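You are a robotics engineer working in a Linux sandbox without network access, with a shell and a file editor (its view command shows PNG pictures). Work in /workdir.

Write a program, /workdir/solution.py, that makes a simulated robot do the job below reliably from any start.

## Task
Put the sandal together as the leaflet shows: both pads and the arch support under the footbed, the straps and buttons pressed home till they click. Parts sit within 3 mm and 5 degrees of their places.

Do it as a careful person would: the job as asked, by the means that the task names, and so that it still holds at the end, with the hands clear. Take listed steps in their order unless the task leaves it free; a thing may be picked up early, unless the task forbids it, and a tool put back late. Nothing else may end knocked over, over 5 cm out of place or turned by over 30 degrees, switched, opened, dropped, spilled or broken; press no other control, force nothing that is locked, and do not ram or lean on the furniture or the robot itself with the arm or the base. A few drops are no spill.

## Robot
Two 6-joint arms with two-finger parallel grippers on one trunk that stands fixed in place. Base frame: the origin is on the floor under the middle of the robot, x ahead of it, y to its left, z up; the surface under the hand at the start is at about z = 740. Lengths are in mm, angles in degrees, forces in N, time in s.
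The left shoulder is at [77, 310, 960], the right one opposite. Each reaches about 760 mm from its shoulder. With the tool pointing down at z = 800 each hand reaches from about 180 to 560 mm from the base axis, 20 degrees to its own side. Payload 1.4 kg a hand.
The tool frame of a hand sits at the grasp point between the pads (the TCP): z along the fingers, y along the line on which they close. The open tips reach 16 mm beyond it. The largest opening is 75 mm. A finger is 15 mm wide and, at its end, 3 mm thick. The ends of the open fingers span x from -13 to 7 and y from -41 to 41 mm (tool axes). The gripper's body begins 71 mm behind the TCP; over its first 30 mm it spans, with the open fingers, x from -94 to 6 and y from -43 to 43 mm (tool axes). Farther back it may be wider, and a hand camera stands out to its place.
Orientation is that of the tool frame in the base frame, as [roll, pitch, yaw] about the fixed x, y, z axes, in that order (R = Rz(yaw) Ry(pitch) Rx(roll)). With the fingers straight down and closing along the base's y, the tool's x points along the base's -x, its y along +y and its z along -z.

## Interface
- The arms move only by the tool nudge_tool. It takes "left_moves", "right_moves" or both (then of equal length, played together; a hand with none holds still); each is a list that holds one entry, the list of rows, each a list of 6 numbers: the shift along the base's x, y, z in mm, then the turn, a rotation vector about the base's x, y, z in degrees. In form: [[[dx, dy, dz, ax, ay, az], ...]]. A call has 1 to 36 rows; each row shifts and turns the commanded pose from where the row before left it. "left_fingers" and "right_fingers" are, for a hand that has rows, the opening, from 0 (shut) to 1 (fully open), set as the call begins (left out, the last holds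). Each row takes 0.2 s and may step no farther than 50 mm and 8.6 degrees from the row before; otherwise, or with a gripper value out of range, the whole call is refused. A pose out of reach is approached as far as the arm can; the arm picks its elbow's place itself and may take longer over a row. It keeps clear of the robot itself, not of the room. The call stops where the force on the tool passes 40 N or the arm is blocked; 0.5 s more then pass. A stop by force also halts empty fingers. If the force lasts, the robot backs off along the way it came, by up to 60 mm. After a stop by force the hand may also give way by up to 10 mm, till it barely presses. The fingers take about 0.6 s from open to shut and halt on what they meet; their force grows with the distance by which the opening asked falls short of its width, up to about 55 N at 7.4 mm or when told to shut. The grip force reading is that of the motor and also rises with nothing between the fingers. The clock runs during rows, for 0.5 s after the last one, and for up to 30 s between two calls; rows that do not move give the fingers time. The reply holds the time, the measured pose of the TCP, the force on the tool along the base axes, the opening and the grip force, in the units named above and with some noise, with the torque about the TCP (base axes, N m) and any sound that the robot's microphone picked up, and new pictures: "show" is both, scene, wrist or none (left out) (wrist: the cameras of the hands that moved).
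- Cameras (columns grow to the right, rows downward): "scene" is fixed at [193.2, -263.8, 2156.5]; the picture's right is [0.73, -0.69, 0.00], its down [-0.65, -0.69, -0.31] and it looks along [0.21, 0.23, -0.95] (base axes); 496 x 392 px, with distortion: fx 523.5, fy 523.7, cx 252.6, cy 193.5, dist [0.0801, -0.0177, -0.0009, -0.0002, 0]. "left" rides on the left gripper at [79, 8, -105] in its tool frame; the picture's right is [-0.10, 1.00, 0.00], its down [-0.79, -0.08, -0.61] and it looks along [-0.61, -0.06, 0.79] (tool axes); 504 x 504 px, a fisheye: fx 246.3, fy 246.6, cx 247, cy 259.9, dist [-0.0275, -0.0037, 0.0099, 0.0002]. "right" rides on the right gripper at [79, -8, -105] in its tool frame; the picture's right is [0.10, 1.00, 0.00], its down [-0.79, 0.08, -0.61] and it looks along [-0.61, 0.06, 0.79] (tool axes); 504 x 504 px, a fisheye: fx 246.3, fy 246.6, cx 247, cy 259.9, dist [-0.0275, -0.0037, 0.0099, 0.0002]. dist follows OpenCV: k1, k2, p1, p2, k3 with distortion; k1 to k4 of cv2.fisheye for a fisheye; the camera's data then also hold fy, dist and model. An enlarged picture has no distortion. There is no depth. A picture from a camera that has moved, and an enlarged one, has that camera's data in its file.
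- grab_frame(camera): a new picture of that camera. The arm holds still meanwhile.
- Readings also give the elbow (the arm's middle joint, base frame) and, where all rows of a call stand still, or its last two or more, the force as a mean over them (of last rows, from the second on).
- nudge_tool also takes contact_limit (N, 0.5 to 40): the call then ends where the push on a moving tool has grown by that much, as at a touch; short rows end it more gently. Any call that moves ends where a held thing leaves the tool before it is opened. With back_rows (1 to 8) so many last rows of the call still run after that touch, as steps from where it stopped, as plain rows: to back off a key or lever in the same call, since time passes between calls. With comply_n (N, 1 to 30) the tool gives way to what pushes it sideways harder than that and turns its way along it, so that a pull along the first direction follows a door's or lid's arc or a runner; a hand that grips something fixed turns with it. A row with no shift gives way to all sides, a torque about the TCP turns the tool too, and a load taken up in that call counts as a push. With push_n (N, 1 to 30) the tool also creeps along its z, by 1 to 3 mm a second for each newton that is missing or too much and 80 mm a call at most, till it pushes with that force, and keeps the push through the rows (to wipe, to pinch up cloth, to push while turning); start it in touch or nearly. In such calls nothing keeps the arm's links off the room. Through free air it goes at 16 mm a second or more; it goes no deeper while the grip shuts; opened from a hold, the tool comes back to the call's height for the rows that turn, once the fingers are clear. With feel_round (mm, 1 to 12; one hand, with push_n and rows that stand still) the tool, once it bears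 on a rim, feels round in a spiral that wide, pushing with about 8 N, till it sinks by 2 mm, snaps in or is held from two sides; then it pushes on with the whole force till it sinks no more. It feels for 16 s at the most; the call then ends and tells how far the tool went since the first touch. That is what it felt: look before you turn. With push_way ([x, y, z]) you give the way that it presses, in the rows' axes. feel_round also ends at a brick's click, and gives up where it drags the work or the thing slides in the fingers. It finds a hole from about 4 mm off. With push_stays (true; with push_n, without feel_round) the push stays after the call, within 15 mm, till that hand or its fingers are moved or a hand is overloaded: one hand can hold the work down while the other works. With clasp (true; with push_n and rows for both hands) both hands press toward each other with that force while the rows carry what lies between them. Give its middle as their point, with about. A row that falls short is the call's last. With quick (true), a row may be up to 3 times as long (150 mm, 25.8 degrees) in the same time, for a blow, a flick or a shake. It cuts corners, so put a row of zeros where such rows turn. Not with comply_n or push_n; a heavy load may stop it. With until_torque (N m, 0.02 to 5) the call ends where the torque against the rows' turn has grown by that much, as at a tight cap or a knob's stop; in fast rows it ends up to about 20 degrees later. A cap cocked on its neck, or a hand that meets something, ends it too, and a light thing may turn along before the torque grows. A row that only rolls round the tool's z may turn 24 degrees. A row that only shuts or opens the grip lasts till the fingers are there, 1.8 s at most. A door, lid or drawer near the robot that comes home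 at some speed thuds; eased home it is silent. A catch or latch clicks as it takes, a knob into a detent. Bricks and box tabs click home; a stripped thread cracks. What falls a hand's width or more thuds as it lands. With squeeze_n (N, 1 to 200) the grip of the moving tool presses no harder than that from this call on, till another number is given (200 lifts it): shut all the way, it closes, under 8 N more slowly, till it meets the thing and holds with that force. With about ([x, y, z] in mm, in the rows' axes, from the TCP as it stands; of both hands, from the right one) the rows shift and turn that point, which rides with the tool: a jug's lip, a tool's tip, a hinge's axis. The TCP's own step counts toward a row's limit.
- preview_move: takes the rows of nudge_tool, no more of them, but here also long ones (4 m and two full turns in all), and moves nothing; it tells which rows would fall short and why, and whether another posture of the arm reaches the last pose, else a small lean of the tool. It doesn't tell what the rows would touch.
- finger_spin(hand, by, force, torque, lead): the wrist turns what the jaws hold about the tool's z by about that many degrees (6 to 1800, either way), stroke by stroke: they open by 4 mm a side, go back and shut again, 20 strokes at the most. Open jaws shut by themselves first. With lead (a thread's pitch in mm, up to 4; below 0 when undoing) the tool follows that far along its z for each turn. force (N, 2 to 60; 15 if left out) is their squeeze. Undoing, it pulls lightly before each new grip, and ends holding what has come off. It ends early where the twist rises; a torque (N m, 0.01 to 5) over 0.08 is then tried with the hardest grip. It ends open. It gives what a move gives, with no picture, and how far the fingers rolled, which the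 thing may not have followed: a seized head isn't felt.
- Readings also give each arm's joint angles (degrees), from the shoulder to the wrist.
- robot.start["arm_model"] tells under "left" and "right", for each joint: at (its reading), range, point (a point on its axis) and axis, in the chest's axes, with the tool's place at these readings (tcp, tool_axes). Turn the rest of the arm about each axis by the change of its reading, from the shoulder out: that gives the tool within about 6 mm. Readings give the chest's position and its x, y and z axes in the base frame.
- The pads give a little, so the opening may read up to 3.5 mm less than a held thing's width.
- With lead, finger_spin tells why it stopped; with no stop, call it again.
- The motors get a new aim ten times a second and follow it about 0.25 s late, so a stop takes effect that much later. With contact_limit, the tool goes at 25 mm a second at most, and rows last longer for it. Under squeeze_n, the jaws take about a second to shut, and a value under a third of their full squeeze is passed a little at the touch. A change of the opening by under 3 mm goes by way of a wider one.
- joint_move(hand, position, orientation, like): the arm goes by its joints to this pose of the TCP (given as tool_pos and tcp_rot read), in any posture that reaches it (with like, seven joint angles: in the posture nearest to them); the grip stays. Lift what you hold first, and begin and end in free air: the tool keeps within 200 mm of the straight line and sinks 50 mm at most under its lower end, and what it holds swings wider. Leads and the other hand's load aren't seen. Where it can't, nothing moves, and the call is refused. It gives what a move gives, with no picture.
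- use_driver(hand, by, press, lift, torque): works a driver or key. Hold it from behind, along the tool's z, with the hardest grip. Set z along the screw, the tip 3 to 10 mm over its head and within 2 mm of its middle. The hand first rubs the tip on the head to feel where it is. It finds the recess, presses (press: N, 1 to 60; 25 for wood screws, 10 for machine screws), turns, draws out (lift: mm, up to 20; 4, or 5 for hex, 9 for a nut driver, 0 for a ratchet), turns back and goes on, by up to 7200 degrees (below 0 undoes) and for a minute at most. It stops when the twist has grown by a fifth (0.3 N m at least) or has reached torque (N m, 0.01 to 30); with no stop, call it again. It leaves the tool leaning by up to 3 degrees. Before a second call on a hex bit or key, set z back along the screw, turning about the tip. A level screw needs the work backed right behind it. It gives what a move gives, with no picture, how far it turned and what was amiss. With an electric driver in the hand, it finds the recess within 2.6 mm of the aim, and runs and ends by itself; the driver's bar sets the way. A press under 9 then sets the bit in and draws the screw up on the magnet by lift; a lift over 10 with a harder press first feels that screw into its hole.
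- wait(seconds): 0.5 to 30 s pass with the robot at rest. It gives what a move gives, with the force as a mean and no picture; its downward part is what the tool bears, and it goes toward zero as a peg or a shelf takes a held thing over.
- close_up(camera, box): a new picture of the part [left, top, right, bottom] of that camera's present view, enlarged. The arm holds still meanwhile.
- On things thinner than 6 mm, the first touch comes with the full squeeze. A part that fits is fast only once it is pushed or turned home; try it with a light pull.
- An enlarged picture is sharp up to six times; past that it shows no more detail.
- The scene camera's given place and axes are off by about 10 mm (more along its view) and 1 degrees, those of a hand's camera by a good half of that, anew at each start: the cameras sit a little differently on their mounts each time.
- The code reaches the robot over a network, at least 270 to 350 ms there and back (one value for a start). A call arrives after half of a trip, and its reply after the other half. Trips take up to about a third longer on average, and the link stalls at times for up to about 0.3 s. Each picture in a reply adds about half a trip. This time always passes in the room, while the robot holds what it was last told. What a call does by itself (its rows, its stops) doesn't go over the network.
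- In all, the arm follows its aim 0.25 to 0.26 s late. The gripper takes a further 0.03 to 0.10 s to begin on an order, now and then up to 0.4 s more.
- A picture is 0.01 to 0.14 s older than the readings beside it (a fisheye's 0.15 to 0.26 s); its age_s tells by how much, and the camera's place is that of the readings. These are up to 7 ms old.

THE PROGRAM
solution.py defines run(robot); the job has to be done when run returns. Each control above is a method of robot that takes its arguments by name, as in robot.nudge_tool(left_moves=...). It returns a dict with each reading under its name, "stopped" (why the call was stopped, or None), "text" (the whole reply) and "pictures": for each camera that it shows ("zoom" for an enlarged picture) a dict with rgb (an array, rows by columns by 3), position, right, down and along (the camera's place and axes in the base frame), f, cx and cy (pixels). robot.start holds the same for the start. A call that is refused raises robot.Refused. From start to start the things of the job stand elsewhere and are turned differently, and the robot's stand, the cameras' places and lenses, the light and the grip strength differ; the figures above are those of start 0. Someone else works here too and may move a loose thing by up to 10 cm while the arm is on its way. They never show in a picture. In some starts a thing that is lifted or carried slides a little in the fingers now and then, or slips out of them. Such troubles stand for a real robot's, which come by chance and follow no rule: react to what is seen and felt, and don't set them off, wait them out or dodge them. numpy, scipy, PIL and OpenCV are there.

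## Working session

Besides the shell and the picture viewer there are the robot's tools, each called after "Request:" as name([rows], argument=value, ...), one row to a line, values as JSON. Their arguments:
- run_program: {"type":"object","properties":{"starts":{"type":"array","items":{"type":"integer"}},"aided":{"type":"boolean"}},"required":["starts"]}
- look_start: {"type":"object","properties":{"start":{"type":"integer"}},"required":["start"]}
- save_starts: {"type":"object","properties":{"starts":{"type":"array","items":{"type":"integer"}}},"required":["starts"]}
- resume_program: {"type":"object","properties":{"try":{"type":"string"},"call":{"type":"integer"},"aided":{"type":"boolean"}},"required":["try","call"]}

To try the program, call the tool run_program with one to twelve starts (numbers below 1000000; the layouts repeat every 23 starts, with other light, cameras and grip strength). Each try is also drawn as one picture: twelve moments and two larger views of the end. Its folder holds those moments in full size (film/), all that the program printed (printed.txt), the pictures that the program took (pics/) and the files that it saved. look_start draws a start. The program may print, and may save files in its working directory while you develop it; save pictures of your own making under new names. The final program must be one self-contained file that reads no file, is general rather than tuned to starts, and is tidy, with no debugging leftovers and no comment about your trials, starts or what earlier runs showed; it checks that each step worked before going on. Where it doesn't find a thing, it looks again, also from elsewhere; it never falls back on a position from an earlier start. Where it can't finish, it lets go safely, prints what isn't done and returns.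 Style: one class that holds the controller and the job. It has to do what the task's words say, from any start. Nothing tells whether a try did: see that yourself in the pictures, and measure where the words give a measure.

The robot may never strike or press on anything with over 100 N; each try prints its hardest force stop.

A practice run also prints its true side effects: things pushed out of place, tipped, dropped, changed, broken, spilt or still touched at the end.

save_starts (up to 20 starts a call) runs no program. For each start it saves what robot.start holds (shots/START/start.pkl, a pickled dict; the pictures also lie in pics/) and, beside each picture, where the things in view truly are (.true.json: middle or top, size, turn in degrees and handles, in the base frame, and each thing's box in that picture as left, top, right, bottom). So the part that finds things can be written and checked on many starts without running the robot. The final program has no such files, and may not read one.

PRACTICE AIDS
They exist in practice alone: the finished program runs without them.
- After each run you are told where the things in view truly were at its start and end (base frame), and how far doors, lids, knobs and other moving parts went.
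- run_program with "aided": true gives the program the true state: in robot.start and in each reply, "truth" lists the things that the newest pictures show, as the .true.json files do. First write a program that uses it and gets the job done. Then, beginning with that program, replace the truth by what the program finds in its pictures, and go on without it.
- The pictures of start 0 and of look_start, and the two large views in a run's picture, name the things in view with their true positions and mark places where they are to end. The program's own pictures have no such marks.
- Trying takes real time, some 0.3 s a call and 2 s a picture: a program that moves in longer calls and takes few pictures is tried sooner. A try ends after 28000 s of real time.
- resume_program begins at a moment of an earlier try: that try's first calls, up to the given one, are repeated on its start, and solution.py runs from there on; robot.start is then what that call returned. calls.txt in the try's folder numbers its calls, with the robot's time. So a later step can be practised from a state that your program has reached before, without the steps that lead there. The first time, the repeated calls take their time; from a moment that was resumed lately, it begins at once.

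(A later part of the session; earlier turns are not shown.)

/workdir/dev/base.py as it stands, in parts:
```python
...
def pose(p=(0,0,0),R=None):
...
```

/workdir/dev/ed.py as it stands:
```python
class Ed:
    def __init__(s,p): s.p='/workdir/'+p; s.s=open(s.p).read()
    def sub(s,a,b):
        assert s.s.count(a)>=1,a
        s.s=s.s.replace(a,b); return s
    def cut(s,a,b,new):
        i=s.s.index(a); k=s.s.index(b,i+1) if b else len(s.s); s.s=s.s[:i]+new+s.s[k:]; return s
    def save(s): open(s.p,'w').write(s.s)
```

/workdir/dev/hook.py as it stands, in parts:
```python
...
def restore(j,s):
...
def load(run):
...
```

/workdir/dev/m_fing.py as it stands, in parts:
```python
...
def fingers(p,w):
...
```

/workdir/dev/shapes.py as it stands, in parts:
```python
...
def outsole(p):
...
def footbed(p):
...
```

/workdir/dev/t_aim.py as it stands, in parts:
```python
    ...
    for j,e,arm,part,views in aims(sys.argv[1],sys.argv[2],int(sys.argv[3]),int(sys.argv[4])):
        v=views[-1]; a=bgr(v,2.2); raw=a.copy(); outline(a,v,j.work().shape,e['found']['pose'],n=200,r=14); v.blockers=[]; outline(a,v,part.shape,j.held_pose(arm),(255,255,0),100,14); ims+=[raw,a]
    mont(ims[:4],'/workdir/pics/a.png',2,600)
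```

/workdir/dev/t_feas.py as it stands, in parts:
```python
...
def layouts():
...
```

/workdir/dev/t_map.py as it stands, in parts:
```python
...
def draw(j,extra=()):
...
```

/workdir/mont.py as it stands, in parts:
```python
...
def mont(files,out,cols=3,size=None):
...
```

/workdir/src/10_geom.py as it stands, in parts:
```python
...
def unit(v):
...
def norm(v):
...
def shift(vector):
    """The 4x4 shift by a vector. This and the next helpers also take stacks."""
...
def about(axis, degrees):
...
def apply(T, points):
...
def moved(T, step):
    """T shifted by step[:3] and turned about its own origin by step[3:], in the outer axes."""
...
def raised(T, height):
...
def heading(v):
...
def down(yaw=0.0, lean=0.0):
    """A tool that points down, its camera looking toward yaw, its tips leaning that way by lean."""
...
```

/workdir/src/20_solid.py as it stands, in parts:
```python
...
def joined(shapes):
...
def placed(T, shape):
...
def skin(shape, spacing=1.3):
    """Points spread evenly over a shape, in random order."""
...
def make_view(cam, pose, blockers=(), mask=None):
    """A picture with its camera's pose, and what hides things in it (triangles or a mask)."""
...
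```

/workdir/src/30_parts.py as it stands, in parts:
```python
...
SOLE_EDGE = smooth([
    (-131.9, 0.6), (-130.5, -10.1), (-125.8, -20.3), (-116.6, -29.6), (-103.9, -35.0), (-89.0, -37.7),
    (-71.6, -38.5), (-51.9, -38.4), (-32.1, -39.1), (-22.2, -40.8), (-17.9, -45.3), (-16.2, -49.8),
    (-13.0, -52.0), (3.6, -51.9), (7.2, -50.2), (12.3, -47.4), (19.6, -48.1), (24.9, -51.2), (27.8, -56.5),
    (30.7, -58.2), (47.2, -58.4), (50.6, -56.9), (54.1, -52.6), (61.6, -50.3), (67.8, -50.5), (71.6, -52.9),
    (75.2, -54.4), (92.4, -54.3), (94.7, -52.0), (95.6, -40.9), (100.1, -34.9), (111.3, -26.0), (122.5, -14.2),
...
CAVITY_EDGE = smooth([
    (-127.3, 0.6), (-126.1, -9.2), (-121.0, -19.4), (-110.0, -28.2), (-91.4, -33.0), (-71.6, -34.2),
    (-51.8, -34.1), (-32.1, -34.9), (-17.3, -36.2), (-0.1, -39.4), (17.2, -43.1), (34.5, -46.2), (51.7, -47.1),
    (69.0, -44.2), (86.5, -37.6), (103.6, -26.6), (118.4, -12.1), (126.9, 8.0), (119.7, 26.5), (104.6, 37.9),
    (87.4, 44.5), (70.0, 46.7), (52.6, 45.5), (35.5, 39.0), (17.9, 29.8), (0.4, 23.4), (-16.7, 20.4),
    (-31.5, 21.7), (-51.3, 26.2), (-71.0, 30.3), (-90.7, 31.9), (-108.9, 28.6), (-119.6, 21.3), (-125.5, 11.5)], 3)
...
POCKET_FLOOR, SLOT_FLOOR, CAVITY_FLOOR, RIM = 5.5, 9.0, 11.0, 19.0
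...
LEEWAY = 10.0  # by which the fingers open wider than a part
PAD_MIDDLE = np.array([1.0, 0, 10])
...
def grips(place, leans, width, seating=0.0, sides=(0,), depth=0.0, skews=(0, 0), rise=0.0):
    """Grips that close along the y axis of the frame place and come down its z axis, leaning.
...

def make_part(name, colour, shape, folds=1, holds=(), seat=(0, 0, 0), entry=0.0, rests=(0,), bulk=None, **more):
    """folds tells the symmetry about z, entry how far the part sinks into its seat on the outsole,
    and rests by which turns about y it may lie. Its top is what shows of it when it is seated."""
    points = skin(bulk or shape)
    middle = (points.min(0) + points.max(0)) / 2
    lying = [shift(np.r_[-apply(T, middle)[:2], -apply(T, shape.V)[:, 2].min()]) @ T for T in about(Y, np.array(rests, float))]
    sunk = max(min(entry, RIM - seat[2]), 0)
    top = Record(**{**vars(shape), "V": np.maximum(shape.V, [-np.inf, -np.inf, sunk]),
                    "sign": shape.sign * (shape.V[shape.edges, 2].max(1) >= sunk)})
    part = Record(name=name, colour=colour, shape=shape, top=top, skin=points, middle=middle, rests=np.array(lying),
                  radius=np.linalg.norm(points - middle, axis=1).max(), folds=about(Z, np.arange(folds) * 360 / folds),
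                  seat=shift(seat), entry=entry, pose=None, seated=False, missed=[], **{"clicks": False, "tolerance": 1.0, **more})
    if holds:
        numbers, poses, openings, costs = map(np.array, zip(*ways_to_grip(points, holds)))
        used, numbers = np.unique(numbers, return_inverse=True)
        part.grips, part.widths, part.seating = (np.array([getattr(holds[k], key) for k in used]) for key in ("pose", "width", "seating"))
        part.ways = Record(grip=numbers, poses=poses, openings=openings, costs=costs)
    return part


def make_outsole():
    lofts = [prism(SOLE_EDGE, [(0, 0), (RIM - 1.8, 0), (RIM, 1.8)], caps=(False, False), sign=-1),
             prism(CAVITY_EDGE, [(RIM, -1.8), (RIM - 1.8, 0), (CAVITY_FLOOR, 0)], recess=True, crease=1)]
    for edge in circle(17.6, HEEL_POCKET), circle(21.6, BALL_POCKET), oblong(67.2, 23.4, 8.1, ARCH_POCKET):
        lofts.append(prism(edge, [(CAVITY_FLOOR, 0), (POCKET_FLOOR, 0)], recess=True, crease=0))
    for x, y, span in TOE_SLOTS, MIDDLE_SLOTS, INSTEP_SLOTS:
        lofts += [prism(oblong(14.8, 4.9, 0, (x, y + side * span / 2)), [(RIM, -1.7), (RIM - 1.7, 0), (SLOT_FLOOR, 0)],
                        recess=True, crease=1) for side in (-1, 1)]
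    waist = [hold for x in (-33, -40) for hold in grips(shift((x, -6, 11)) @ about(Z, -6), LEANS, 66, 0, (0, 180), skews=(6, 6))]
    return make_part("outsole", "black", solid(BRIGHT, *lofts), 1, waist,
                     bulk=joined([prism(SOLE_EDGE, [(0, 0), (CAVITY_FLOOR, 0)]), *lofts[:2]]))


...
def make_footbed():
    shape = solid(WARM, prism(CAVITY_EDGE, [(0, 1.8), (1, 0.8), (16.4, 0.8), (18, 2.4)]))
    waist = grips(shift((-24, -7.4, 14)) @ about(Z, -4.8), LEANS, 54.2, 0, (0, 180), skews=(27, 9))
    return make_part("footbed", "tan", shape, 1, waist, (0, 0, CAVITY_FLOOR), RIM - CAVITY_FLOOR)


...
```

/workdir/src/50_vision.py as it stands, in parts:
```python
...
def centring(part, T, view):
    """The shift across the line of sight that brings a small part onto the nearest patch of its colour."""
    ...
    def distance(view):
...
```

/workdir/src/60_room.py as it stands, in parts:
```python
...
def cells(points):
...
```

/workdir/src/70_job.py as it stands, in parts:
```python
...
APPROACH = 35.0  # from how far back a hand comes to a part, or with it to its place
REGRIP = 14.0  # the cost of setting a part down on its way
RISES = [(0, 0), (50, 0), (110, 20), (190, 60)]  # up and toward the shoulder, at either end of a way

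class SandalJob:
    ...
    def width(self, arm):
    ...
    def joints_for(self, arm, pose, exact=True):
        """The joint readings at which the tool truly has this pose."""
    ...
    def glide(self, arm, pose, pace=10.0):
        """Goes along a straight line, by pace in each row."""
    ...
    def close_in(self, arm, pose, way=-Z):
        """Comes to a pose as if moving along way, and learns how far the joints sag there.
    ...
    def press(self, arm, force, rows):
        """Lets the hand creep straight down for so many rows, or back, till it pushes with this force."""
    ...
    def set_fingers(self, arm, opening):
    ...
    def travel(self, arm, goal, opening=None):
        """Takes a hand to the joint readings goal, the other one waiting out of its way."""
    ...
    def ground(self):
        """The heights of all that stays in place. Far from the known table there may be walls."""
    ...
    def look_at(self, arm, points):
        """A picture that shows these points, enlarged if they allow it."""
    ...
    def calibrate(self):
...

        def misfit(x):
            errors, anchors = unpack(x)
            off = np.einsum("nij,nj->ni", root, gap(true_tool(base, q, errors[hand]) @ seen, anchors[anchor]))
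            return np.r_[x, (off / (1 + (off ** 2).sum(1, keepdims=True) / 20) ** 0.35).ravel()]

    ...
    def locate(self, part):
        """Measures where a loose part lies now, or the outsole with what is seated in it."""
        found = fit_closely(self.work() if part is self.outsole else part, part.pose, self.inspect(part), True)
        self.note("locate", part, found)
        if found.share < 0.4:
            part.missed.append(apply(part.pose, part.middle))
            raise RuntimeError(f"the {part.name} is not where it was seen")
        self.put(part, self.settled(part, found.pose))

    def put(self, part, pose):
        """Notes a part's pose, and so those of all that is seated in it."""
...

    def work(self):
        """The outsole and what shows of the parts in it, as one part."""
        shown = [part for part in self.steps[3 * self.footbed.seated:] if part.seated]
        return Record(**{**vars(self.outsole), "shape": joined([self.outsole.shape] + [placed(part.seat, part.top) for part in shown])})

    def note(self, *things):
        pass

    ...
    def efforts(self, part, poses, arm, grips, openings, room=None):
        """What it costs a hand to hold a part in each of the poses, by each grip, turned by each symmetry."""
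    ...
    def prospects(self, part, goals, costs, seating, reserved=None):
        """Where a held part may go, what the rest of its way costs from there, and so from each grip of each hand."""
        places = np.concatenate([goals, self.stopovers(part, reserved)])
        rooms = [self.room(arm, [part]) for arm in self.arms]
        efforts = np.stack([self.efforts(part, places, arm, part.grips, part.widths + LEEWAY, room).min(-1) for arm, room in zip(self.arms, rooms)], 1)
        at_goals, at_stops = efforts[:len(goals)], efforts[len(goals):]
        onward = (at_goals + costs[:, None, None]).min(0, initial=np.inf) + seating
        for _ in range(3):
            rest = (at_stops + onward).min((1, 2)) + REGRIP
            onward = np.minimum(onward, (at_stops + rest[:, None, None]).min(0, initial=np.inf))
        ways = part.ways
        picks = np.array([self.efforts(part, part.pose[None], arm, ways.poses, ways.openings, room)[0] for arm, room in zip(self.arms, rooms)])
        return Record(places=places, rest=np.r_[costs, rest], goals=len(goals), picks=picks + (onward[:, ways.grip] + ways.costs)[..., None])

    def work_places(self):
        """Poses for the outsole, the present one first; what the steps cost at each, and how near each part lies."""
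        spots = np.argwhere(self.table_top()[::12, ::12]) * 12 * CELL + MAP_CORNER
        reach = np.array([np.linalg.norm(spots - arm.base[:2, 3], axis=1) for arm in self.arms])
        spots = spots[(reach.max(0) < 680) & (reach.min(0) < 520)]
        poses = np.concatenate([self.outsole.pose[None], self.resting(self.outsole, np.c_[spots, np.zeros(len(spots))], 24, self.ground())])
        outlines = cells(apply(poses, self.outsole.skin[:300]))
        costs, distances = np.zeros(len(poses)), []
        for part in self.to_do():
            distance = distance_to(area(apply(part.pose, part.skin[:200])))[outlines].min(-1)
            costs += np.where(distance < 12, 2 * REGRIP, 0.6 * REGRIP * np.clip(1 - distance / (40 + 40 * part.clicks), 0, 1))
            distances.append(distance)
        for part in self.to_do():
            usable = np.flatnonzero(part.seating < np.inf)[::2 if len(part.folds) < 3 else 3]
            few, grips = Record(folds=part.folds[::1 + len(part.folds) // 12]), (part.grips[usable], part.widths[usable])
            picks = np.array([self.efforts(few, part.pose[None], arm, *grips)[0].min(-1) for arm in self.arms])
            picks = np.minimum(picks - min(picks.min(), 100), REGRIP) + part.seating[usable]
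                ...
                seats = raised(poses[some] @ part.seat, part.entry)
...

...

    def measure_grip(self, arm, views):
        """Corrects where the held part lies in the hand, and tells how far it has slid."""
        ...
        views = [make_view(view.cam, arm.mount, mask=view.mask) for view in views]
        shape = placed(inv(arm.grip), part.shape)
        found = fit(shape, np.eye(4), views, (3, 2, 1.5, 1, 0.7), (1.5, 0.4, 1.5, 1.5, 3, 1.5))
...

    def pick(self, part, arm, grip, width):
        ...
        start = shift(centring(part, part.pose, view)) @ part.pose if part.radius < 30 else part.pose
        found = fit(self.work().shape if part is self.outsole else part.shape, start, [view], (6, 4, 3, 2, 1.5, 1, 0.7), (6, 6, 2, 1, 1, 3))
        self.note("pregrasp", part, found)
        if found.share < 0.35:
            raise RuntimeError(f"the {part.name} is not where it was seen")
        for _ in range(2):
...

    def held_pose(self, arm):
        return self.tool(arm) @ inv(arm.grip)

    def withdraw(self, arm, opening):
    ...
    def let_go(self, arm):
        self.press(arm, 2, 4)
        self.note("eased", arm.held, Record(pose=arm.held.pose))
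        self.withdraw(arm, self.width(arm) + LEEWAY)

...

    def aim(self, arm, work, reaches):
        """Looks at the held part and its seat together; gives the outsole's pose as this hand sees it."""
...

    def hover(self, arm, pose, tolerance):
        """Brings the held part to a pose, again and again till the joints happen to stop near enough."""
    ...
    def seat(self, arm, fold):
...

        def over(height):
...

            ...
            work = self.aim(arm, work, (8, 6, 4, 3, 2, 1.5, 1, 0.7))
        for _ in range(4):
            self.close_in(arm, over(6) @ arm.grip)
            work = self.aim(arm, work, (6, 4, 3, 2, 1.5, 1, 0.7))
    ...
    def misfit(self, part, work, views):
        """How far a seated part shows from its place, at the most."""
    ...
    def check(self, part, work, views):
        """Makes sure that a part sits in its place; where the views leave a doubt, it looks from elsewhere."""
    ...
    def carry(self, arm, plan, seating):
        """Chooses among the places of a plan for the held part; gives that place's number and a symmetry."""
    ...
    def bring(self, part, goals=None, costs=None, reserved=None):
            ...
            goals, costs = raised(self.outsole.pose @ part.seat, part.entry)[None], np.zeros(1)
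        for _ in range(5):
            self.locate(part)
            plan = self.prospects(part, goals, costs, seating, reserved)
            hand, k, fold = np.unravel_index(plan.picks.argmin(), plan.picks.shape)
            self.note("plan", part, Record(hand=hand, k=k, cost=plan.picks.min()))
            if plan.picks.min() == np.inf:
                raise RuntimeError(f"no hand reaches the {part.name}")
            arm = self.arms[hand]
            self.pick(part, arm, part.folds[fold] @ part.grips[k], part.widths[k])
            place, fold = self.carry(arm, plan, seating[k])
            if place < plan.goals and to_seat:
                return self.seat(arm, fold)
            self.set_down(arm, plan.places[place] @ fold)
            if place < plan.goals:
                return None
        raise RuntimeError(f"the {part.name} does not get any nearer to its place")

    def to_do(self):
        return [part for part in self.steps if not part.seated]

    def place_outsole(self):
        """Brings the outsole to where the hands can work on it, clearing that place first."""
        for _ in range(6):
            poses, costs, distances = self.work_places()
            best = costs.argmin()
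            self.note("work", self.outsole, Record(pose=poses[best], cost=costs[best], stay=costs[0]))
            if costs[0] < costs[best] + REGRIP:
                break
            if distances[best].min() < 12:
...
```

View /workdir/shots/20/pics/000_scene.png

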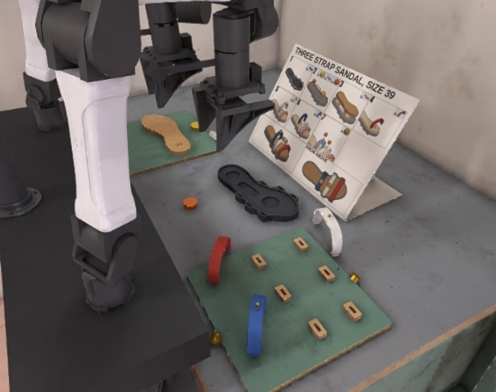

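```bash
cd /workdir; python - <<'E'
exec(open('/workdir/dev/ed.py').read())
e=Ed('src/30_parts.py')
e.sub('def make_part(name','''def hooks(right, left, height):
    """Poses of shut fingers from which they can draw a sole sideways, to its right or left, and those directions.

    The tips stand level with the sole's centre of mass, at these values of y.
    """
    options = [(shift((7, y, height)) @ down(side * 90 + yaw, lean) @ about(Z, roll) @ shift(-16 * Z), -side * Y)
               for side, y in ((1, right), (-1, left)) for yaw in range(-30, 31, 15) for lean in (15, 25, 35, 44) for roll in (-90, 0, 90)]
    return Record(poses=np.array([T for T, _ in options]), ways=np.array([way for _, way in options]))


def make_part(name''')
e.sub('"clicks": False,','"clicks": False, "hooks": None,')
e.sub('''1, waist,
                     bulk''','''1, waist, hooks=hooks(-22, 7, CAVITY_FLOOR + 2.5),
                     bulk''')
e.sub("(0, 0, CAVITY_FLOOR), RIM - CAVITY_FLOOR)","(0, 0, CAVITY_FLOOR), RIM - CAVITY_FLOOR, hooks=hooks(54, -68, 7))")
e.save()
e=Ed('src/70_job.py')
e.sub("picks=picks + (onward[:, ways.grip] + ways.costs)[..., None])","picks=picks + (onward[:, ways.grip] + ways.costs)[..., None],\n                      ease=(picks + ways.costs[:, None]).min())")
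e.sub('''    def work_places(''','''    def best_pull(self, part):
        """The cheapest way to draw a sole within reach: its cost, the hand, the hook and the sole's shift."""
        best, heights = (np.inf, None, None, None), self.heights([part])
        fixed, points = self.ground(), apply(part.pose, part.skin[:400])
        for arm in self.arms:
            room, inward = self.room(arm, [part]), unit((arm.base - part.pose)[:3, 3] * [1, 1, 0])
            hooks = part.hooks.poses[part.hooks.ways @ part.pose[:3, :3].T @ inward > 0.5]
            broadside = part.pose[:3, 1] * np.sign(part.pose[:3, 1] @ inward)
            for way in [apply(about(Z, a), unit(broadside * [1, 1, 0])) * d for a in (-20, 0, 20) for d in (45, 70, 100) if len(hooks)]:
                swept = cells(points + np.linspace(0, 1, 11)[:, None, None] * way)
                bumps = [(layer[swept] > np.maximum(layer[swept][0], points[:, 2].min()) + 4).mean() for layer in (fixed, heights)]
                end = shift(way) @ part.pose
                costs = self.efforts(part, np.array([part.pose, end]), arm, hooks, np.zeros(len(hooks)), room).sum(0)[:, 0]
                picks = self.efforts(part, end[None], arm, part.ways.poses, part.ways.openings, room)[0, :, 0] + part.ways.costs
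                cost = costs.min() + min(picks.min(), 40) + 1000 * bumps[0] + 300 * bumps[1] + norm(way) / 100
                best = min(best, (cost, arm, hooks[costs.argmin()], way), key=lambda option: option[0])
        return best

    def work_places(''')
e.cut('    def measure_grip(','    def held_pose(','''    def measure_grip(self, arm, views, others=()):
        """Corrects where the held part lies in the hand. It may have slid, or lie as in one of the other grips."""
        part = arm.held
        views = [make_view(view.cam, arm.mount, mask=view.mask) for view in views]
        shape = placed(inv(arm.grip), part.shape)
        found = fit(shape, np.eye(4), views, (3, 2, 1.5, 1, 0.7), (1.5, 0.4, 1.5, 1.5, 3, 1.5))
        if found.share < 0.85:
            slides = moved(np.eye(4), np.vstack([np.zeros(6), np.kron([[1], [-1]], np.diag([8, 0, 8, 0, 12, 0])[::2])]))
            fits = [fit(shape, T, views, (8, 6, 4, 3, 2, 1.5, 1, 0.7), (6, 1, 6, 8, 15, 8), 140)
                    for T in (*slides, *(inv(grip) @ arm.grip for grip in others))]
            found = max([found] + [other for other in fits if other.share > found.share + 0.1], key=lambda other: other.share)
        self.note("grip", part, found)
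        if found.share < 0.3:
            raise RuntimeError(f"the {part.name} does not lie in the hand as it should")
        arm.grip = inv(found.pose @ inv(arm.grip))

    def come_to(self, part, arm, tool, opening):
        """Brings the hand to the pose tool on a part; gives the part's pose as this hand saw it from near by."""
        way = (part.pose @ tool)[:3, 2]
        self.travel(arm, self.joints_for(arm, part.pose @ tool @ shift(-(APPROACH + 5) * Z)), opening)
        self.close_in(arm, part.pose @ tool @ shift(-APPROACH * Z), way)
        view = self.look_at(arm, apply(part.pose, part.middle + 1.4 * (part.skin[:200] - part.middle)))
        starts = [part.pose] + [shift(centring(part, part.pose, view)) @ part.pose] * int(part.radius < 30)
        found = max((fit(self.whole(part).shape, T, [view], (6, 4, 3, 2, 1.5, 1, 0.7), (6, 6, 3, 1.5, 1.5, 3)) for T in starts),
                    key=lambda option: option.share)
        self.note("pregrasp", part, found)
        if found.share < 0.35:
            raise RuntimeError(f"the {part.name} is not where it was seen")
        for _ in range(2):
            self.close_in(arm, found.pose @ tool @ shift(-20 * Z), way)
        self.glide(arm, found.pose @ tool, 3.5)
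        return found.pose

    def pull(self, part, arm, hook, way):
        """Draws a sole along the table with shut fingers."""
        self.come_to(part, arm, hook, 0)
        self.note("hooked", part, Record(way=way.round()))
        self.glide(arm, shift(way + 8 * unit(way)) @ self.tool(arm), 6)
        self.glide(arm, shift(-8 * unit(way)) @ self.tool(arm))
        self.glide(arm, raised(self.tool(arm), APPROACH))
        self.put(part, shift(way) @ part.pose)

    def pick(self, part, arm, k, fold):
        """Takes a part in way number k, turned by a symmetry, and lifts it."""
        tool, opening, number = fold @ part.ways.poses[k], part.ways.openings[k], part.ways.grip[k]
        reached = inv(self.come_to(part, arm, tool, opening)) @ self.tool(arm)
        self.set_fingers(arm, 0)
        self.note("closed", part, Record(off=gap(reached, tool).round(1), opening=opening))
        if not max(part.widths[number] - 6, 1.5) < self.width(arm) < opening - 2.5:
            self.withdraw(arm, opening)
            raise RuntimeError(f"the fingers have missed the {part.name}")
        arm.held, arm.span = part, self.width(arm)
        plain = fold @ part.grips[number]
        arm.grip = plain @ shift(apply(inv(plain) @ reached, PAD_MIDDLE) * [1, 0, 1] - PAD_MIDDLE)
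        self.glide(arm, raised(self.tool(arm), APPROACH))
        self.measure_grip(arm, [self.look_at(arm, apply(self.held_pose(arm), part.skin[:200]))],
                          [reached, moved(reached, gap(arm.grip, reached) / 2)])

''')
e.cut('    def work(self)','    def note(','''    def whole(self, part):
        """A part as it shows: the outsole with what is seated in it."""
        shown = [other for other in self.steps[3 * self.footbed.seated:] if other.seated and part is self.outsole]
        return Record(**{**vars(part), "shape": joined([part.shape] + [placed(other.seat, other.top) for other in shown])})

''')
e.sub('self.work() if part is self.outsole else part,','self.whole(part),').sub('self.work().shape','self.whole(self.outsole).shape')
e.sub('shape = placed(inv(arm.grip), part.shape)','shape = placed(inv(arm.grip), self.whole(part).shape)')
e.sub('''        self.press(arm, 2, 4)
        self.note("eased", arm.held, Record(pose=arm.held.pose))
        self.withdraw(arm, self.width(arm) + LEEWAY)''','''        self.withdraw(arm, self.width(arm) + LEEWAY)''')
e.cut('        for _ in range(4):\n            self.close_in(arm, over(6)','    def misfit(','''        for _ in range(5):
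            self.close_in(arm, over(6) @ arm.grip)
            work = self.aim(arm, work, (6, 4, 3, 2, 1.5, 1, 0.7))
            self.hover(arm, over(4), part.tolerance)
            self.note("ready", part, Record(pose=over(-part.entry)))
            self.heard = ""
            self.press(arm, 8, 7)
            self.note("touch", part, Record(pose=over(-part.entry)))
            w=self.aim(arm, work, (4, 3, 2, 1.5, 1, 0.7), False); self.note("seen", part, Record(pose=w @ part.seat @ fold))
            home = (inv(over(0)) @ self.held_pose(arm))[2, 3] < -part.entry / 2 - (not part.clicks)
            if home and part.clicks:
                for force in 25, 30:
                    if "snap" not in self.heard:
                        self.press(arm, force, 7)
                        self.note("pushed", part, Record(pose=over(-part.entry)))
                        w=self.aim(arm, work, (4, 3, 2, 1.5, 1, 0.7), False); self.note("seen", part, Record(pose=w @ part.seat @ fold))
                self.press(arm, 8, 4)
                home = "snap" in self.heard
            if home:
                part.seated = True
                self.put(self.outsole, shift([*work[:2, 3], self.outsole.pose[2, 3]]) @ about(Z, heading(work[:3, 0])))
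                self.let_go(arm)
                return self.check(part, work, [self.look_at(arm, apply(work @ part.seat, part.middle + 1.5 * (part.skin[:200] - part.middle)))])
            self.glide(arm, raised(self.tool(arm), (over(14) @ arm.grip - self.tool(arm))[2, 3]), 5)
            arm.samples = 0
        raise RuntimeError(f"the {part.name} does not go into its place")

''')
e.sub('def aim(self, arm, work, reaches):','def aim(self, arm, work, reaches, strict=True):').sub('''        if found.share < 0.35:
            raise RuntimeError("the outsole''','''        if found.share < 0.35 and strict:
            raise RuntimeError("the outsole''')
e.cut('            hand, k, fold = np.unravel','            if place < plan.goals and to_seat','''            hand, k, fold = np.unravel_index(plan.picks.argmin(), plan.picks.shape)
            self.note("plan", part, Record(hand=hand, k=k, cost=plan.picks.min(), ease=plan.ease, skew=part.ways.costs[k]))
            if part.hooks and (plan.ease > PULL or plan.picks.min() == np.inf):
                cost, *pull = self.best_pull(part)
                self.note("pull", part, Record(cost=cost))
                if cost < plan.ease + PULL:
                    self.pull(part, *pull)
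                    continue
            if plan.picks.min() == np.inf:
                raise RuntimeError(f"no hand reaches the {part.name}")
            arm = self.arms[hand]
            self.pick(part, arm, k, part.folds[fold])
            place, fold = self.carry(arm, plan, seating[part.ways.grip[k]])
''')
e.sub("RISES = [","PULL = 11.0  # a sole that costs more to grip is first drawn nearer\nRISES = [")
e.sub('''            costs += np.where(distance < 12''','''            distance[0] = max(distance[0], 12)
            costs += np.where(distance < 12''')
e.save()
E
sed -i 's/j.work().shape/j.whole(j.outsole).shape/' dev/t_aim.py
cat > dev/t_x.py <<'E'
exec(open("/workdir/dev/t_feas.py").read().split("if __name__")[0]); exec('def draw'+open('/workdir/dev/t_map.py').read().split("def draw")[1].split('if __name__')[0])
for E_ in SOLE_EDGE,CAVITY_EDGE: m=cv2.moments(np.float32(E_)); print(m['m10']/m['m00'],m['m01']/m['m00'])
ims=[]
for s in layouts():
  for p in (j.outsole,j.footbed):
    if (s,p.name[:4]) in [(0,'outs'),(12,'outs'),(16,'outs'),(18,'outs'),(9,'foot'),(10,'foot')]:
        t0=time.process_time(); c,a,h,w=j.best_pull(p); T=p.pose@h; print(s,p.name,round(c,1),a.hand,w.round(),j.joints_for(a,T).round(),round(time.process_time()-t0,1))
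        im=draw(j,[(apply(shift(w)@p.pose,p.skin[:800]),(255,0,255)),(apply(T,HAND),(255,255,0))]); ims.append(im)
mont(ims,'/workdir/pics/a.png',2,600)
j,log=load('020_start163'); e=[e for e in log if e['kind']=='plan' and e['part']=='toe strap'][0]; restore(j,e['state']); p=j.steps[4]
pl=j.prospects(p,raised(j.outsole.pose@p.seat,p.entry)[None],np.zeros(1),p.seating); print(pl.picks.min(),pl.ease)
E
python dev/t_x.py
```

```text
7.779355585128257 -1.4934375626395064
6.158464071662537 -1.6648434465240434
0 outsole 5.0 right [-41.  18.   0.] [ 28.  69.  34.  60.  -1. -89.] 0.3
9 footbed 322.7 left [-36.  27.   0.] [ -8.  69.  45.  30.   6. -86.] 0.3
10 footbed 0.7 right [-70.  -5.   0.] [ 27.  71.  41.  21.   3. -82.] 0.3
12 outsole 5.7 right [-70.  -1.   0.] [ 38.  72.  40.  28.  22. -63.] 0.4
16 outsole 7.2 right [-98.  19.   0.] [ 24.  71.  42.  34.  29. -52.] 0.3
18 outsole 3.3 right [-66.  22.   0.] [ 42.  72.  38.  45.  35. -43.] 0.4
8.647772588069985 6.400317397341797
```

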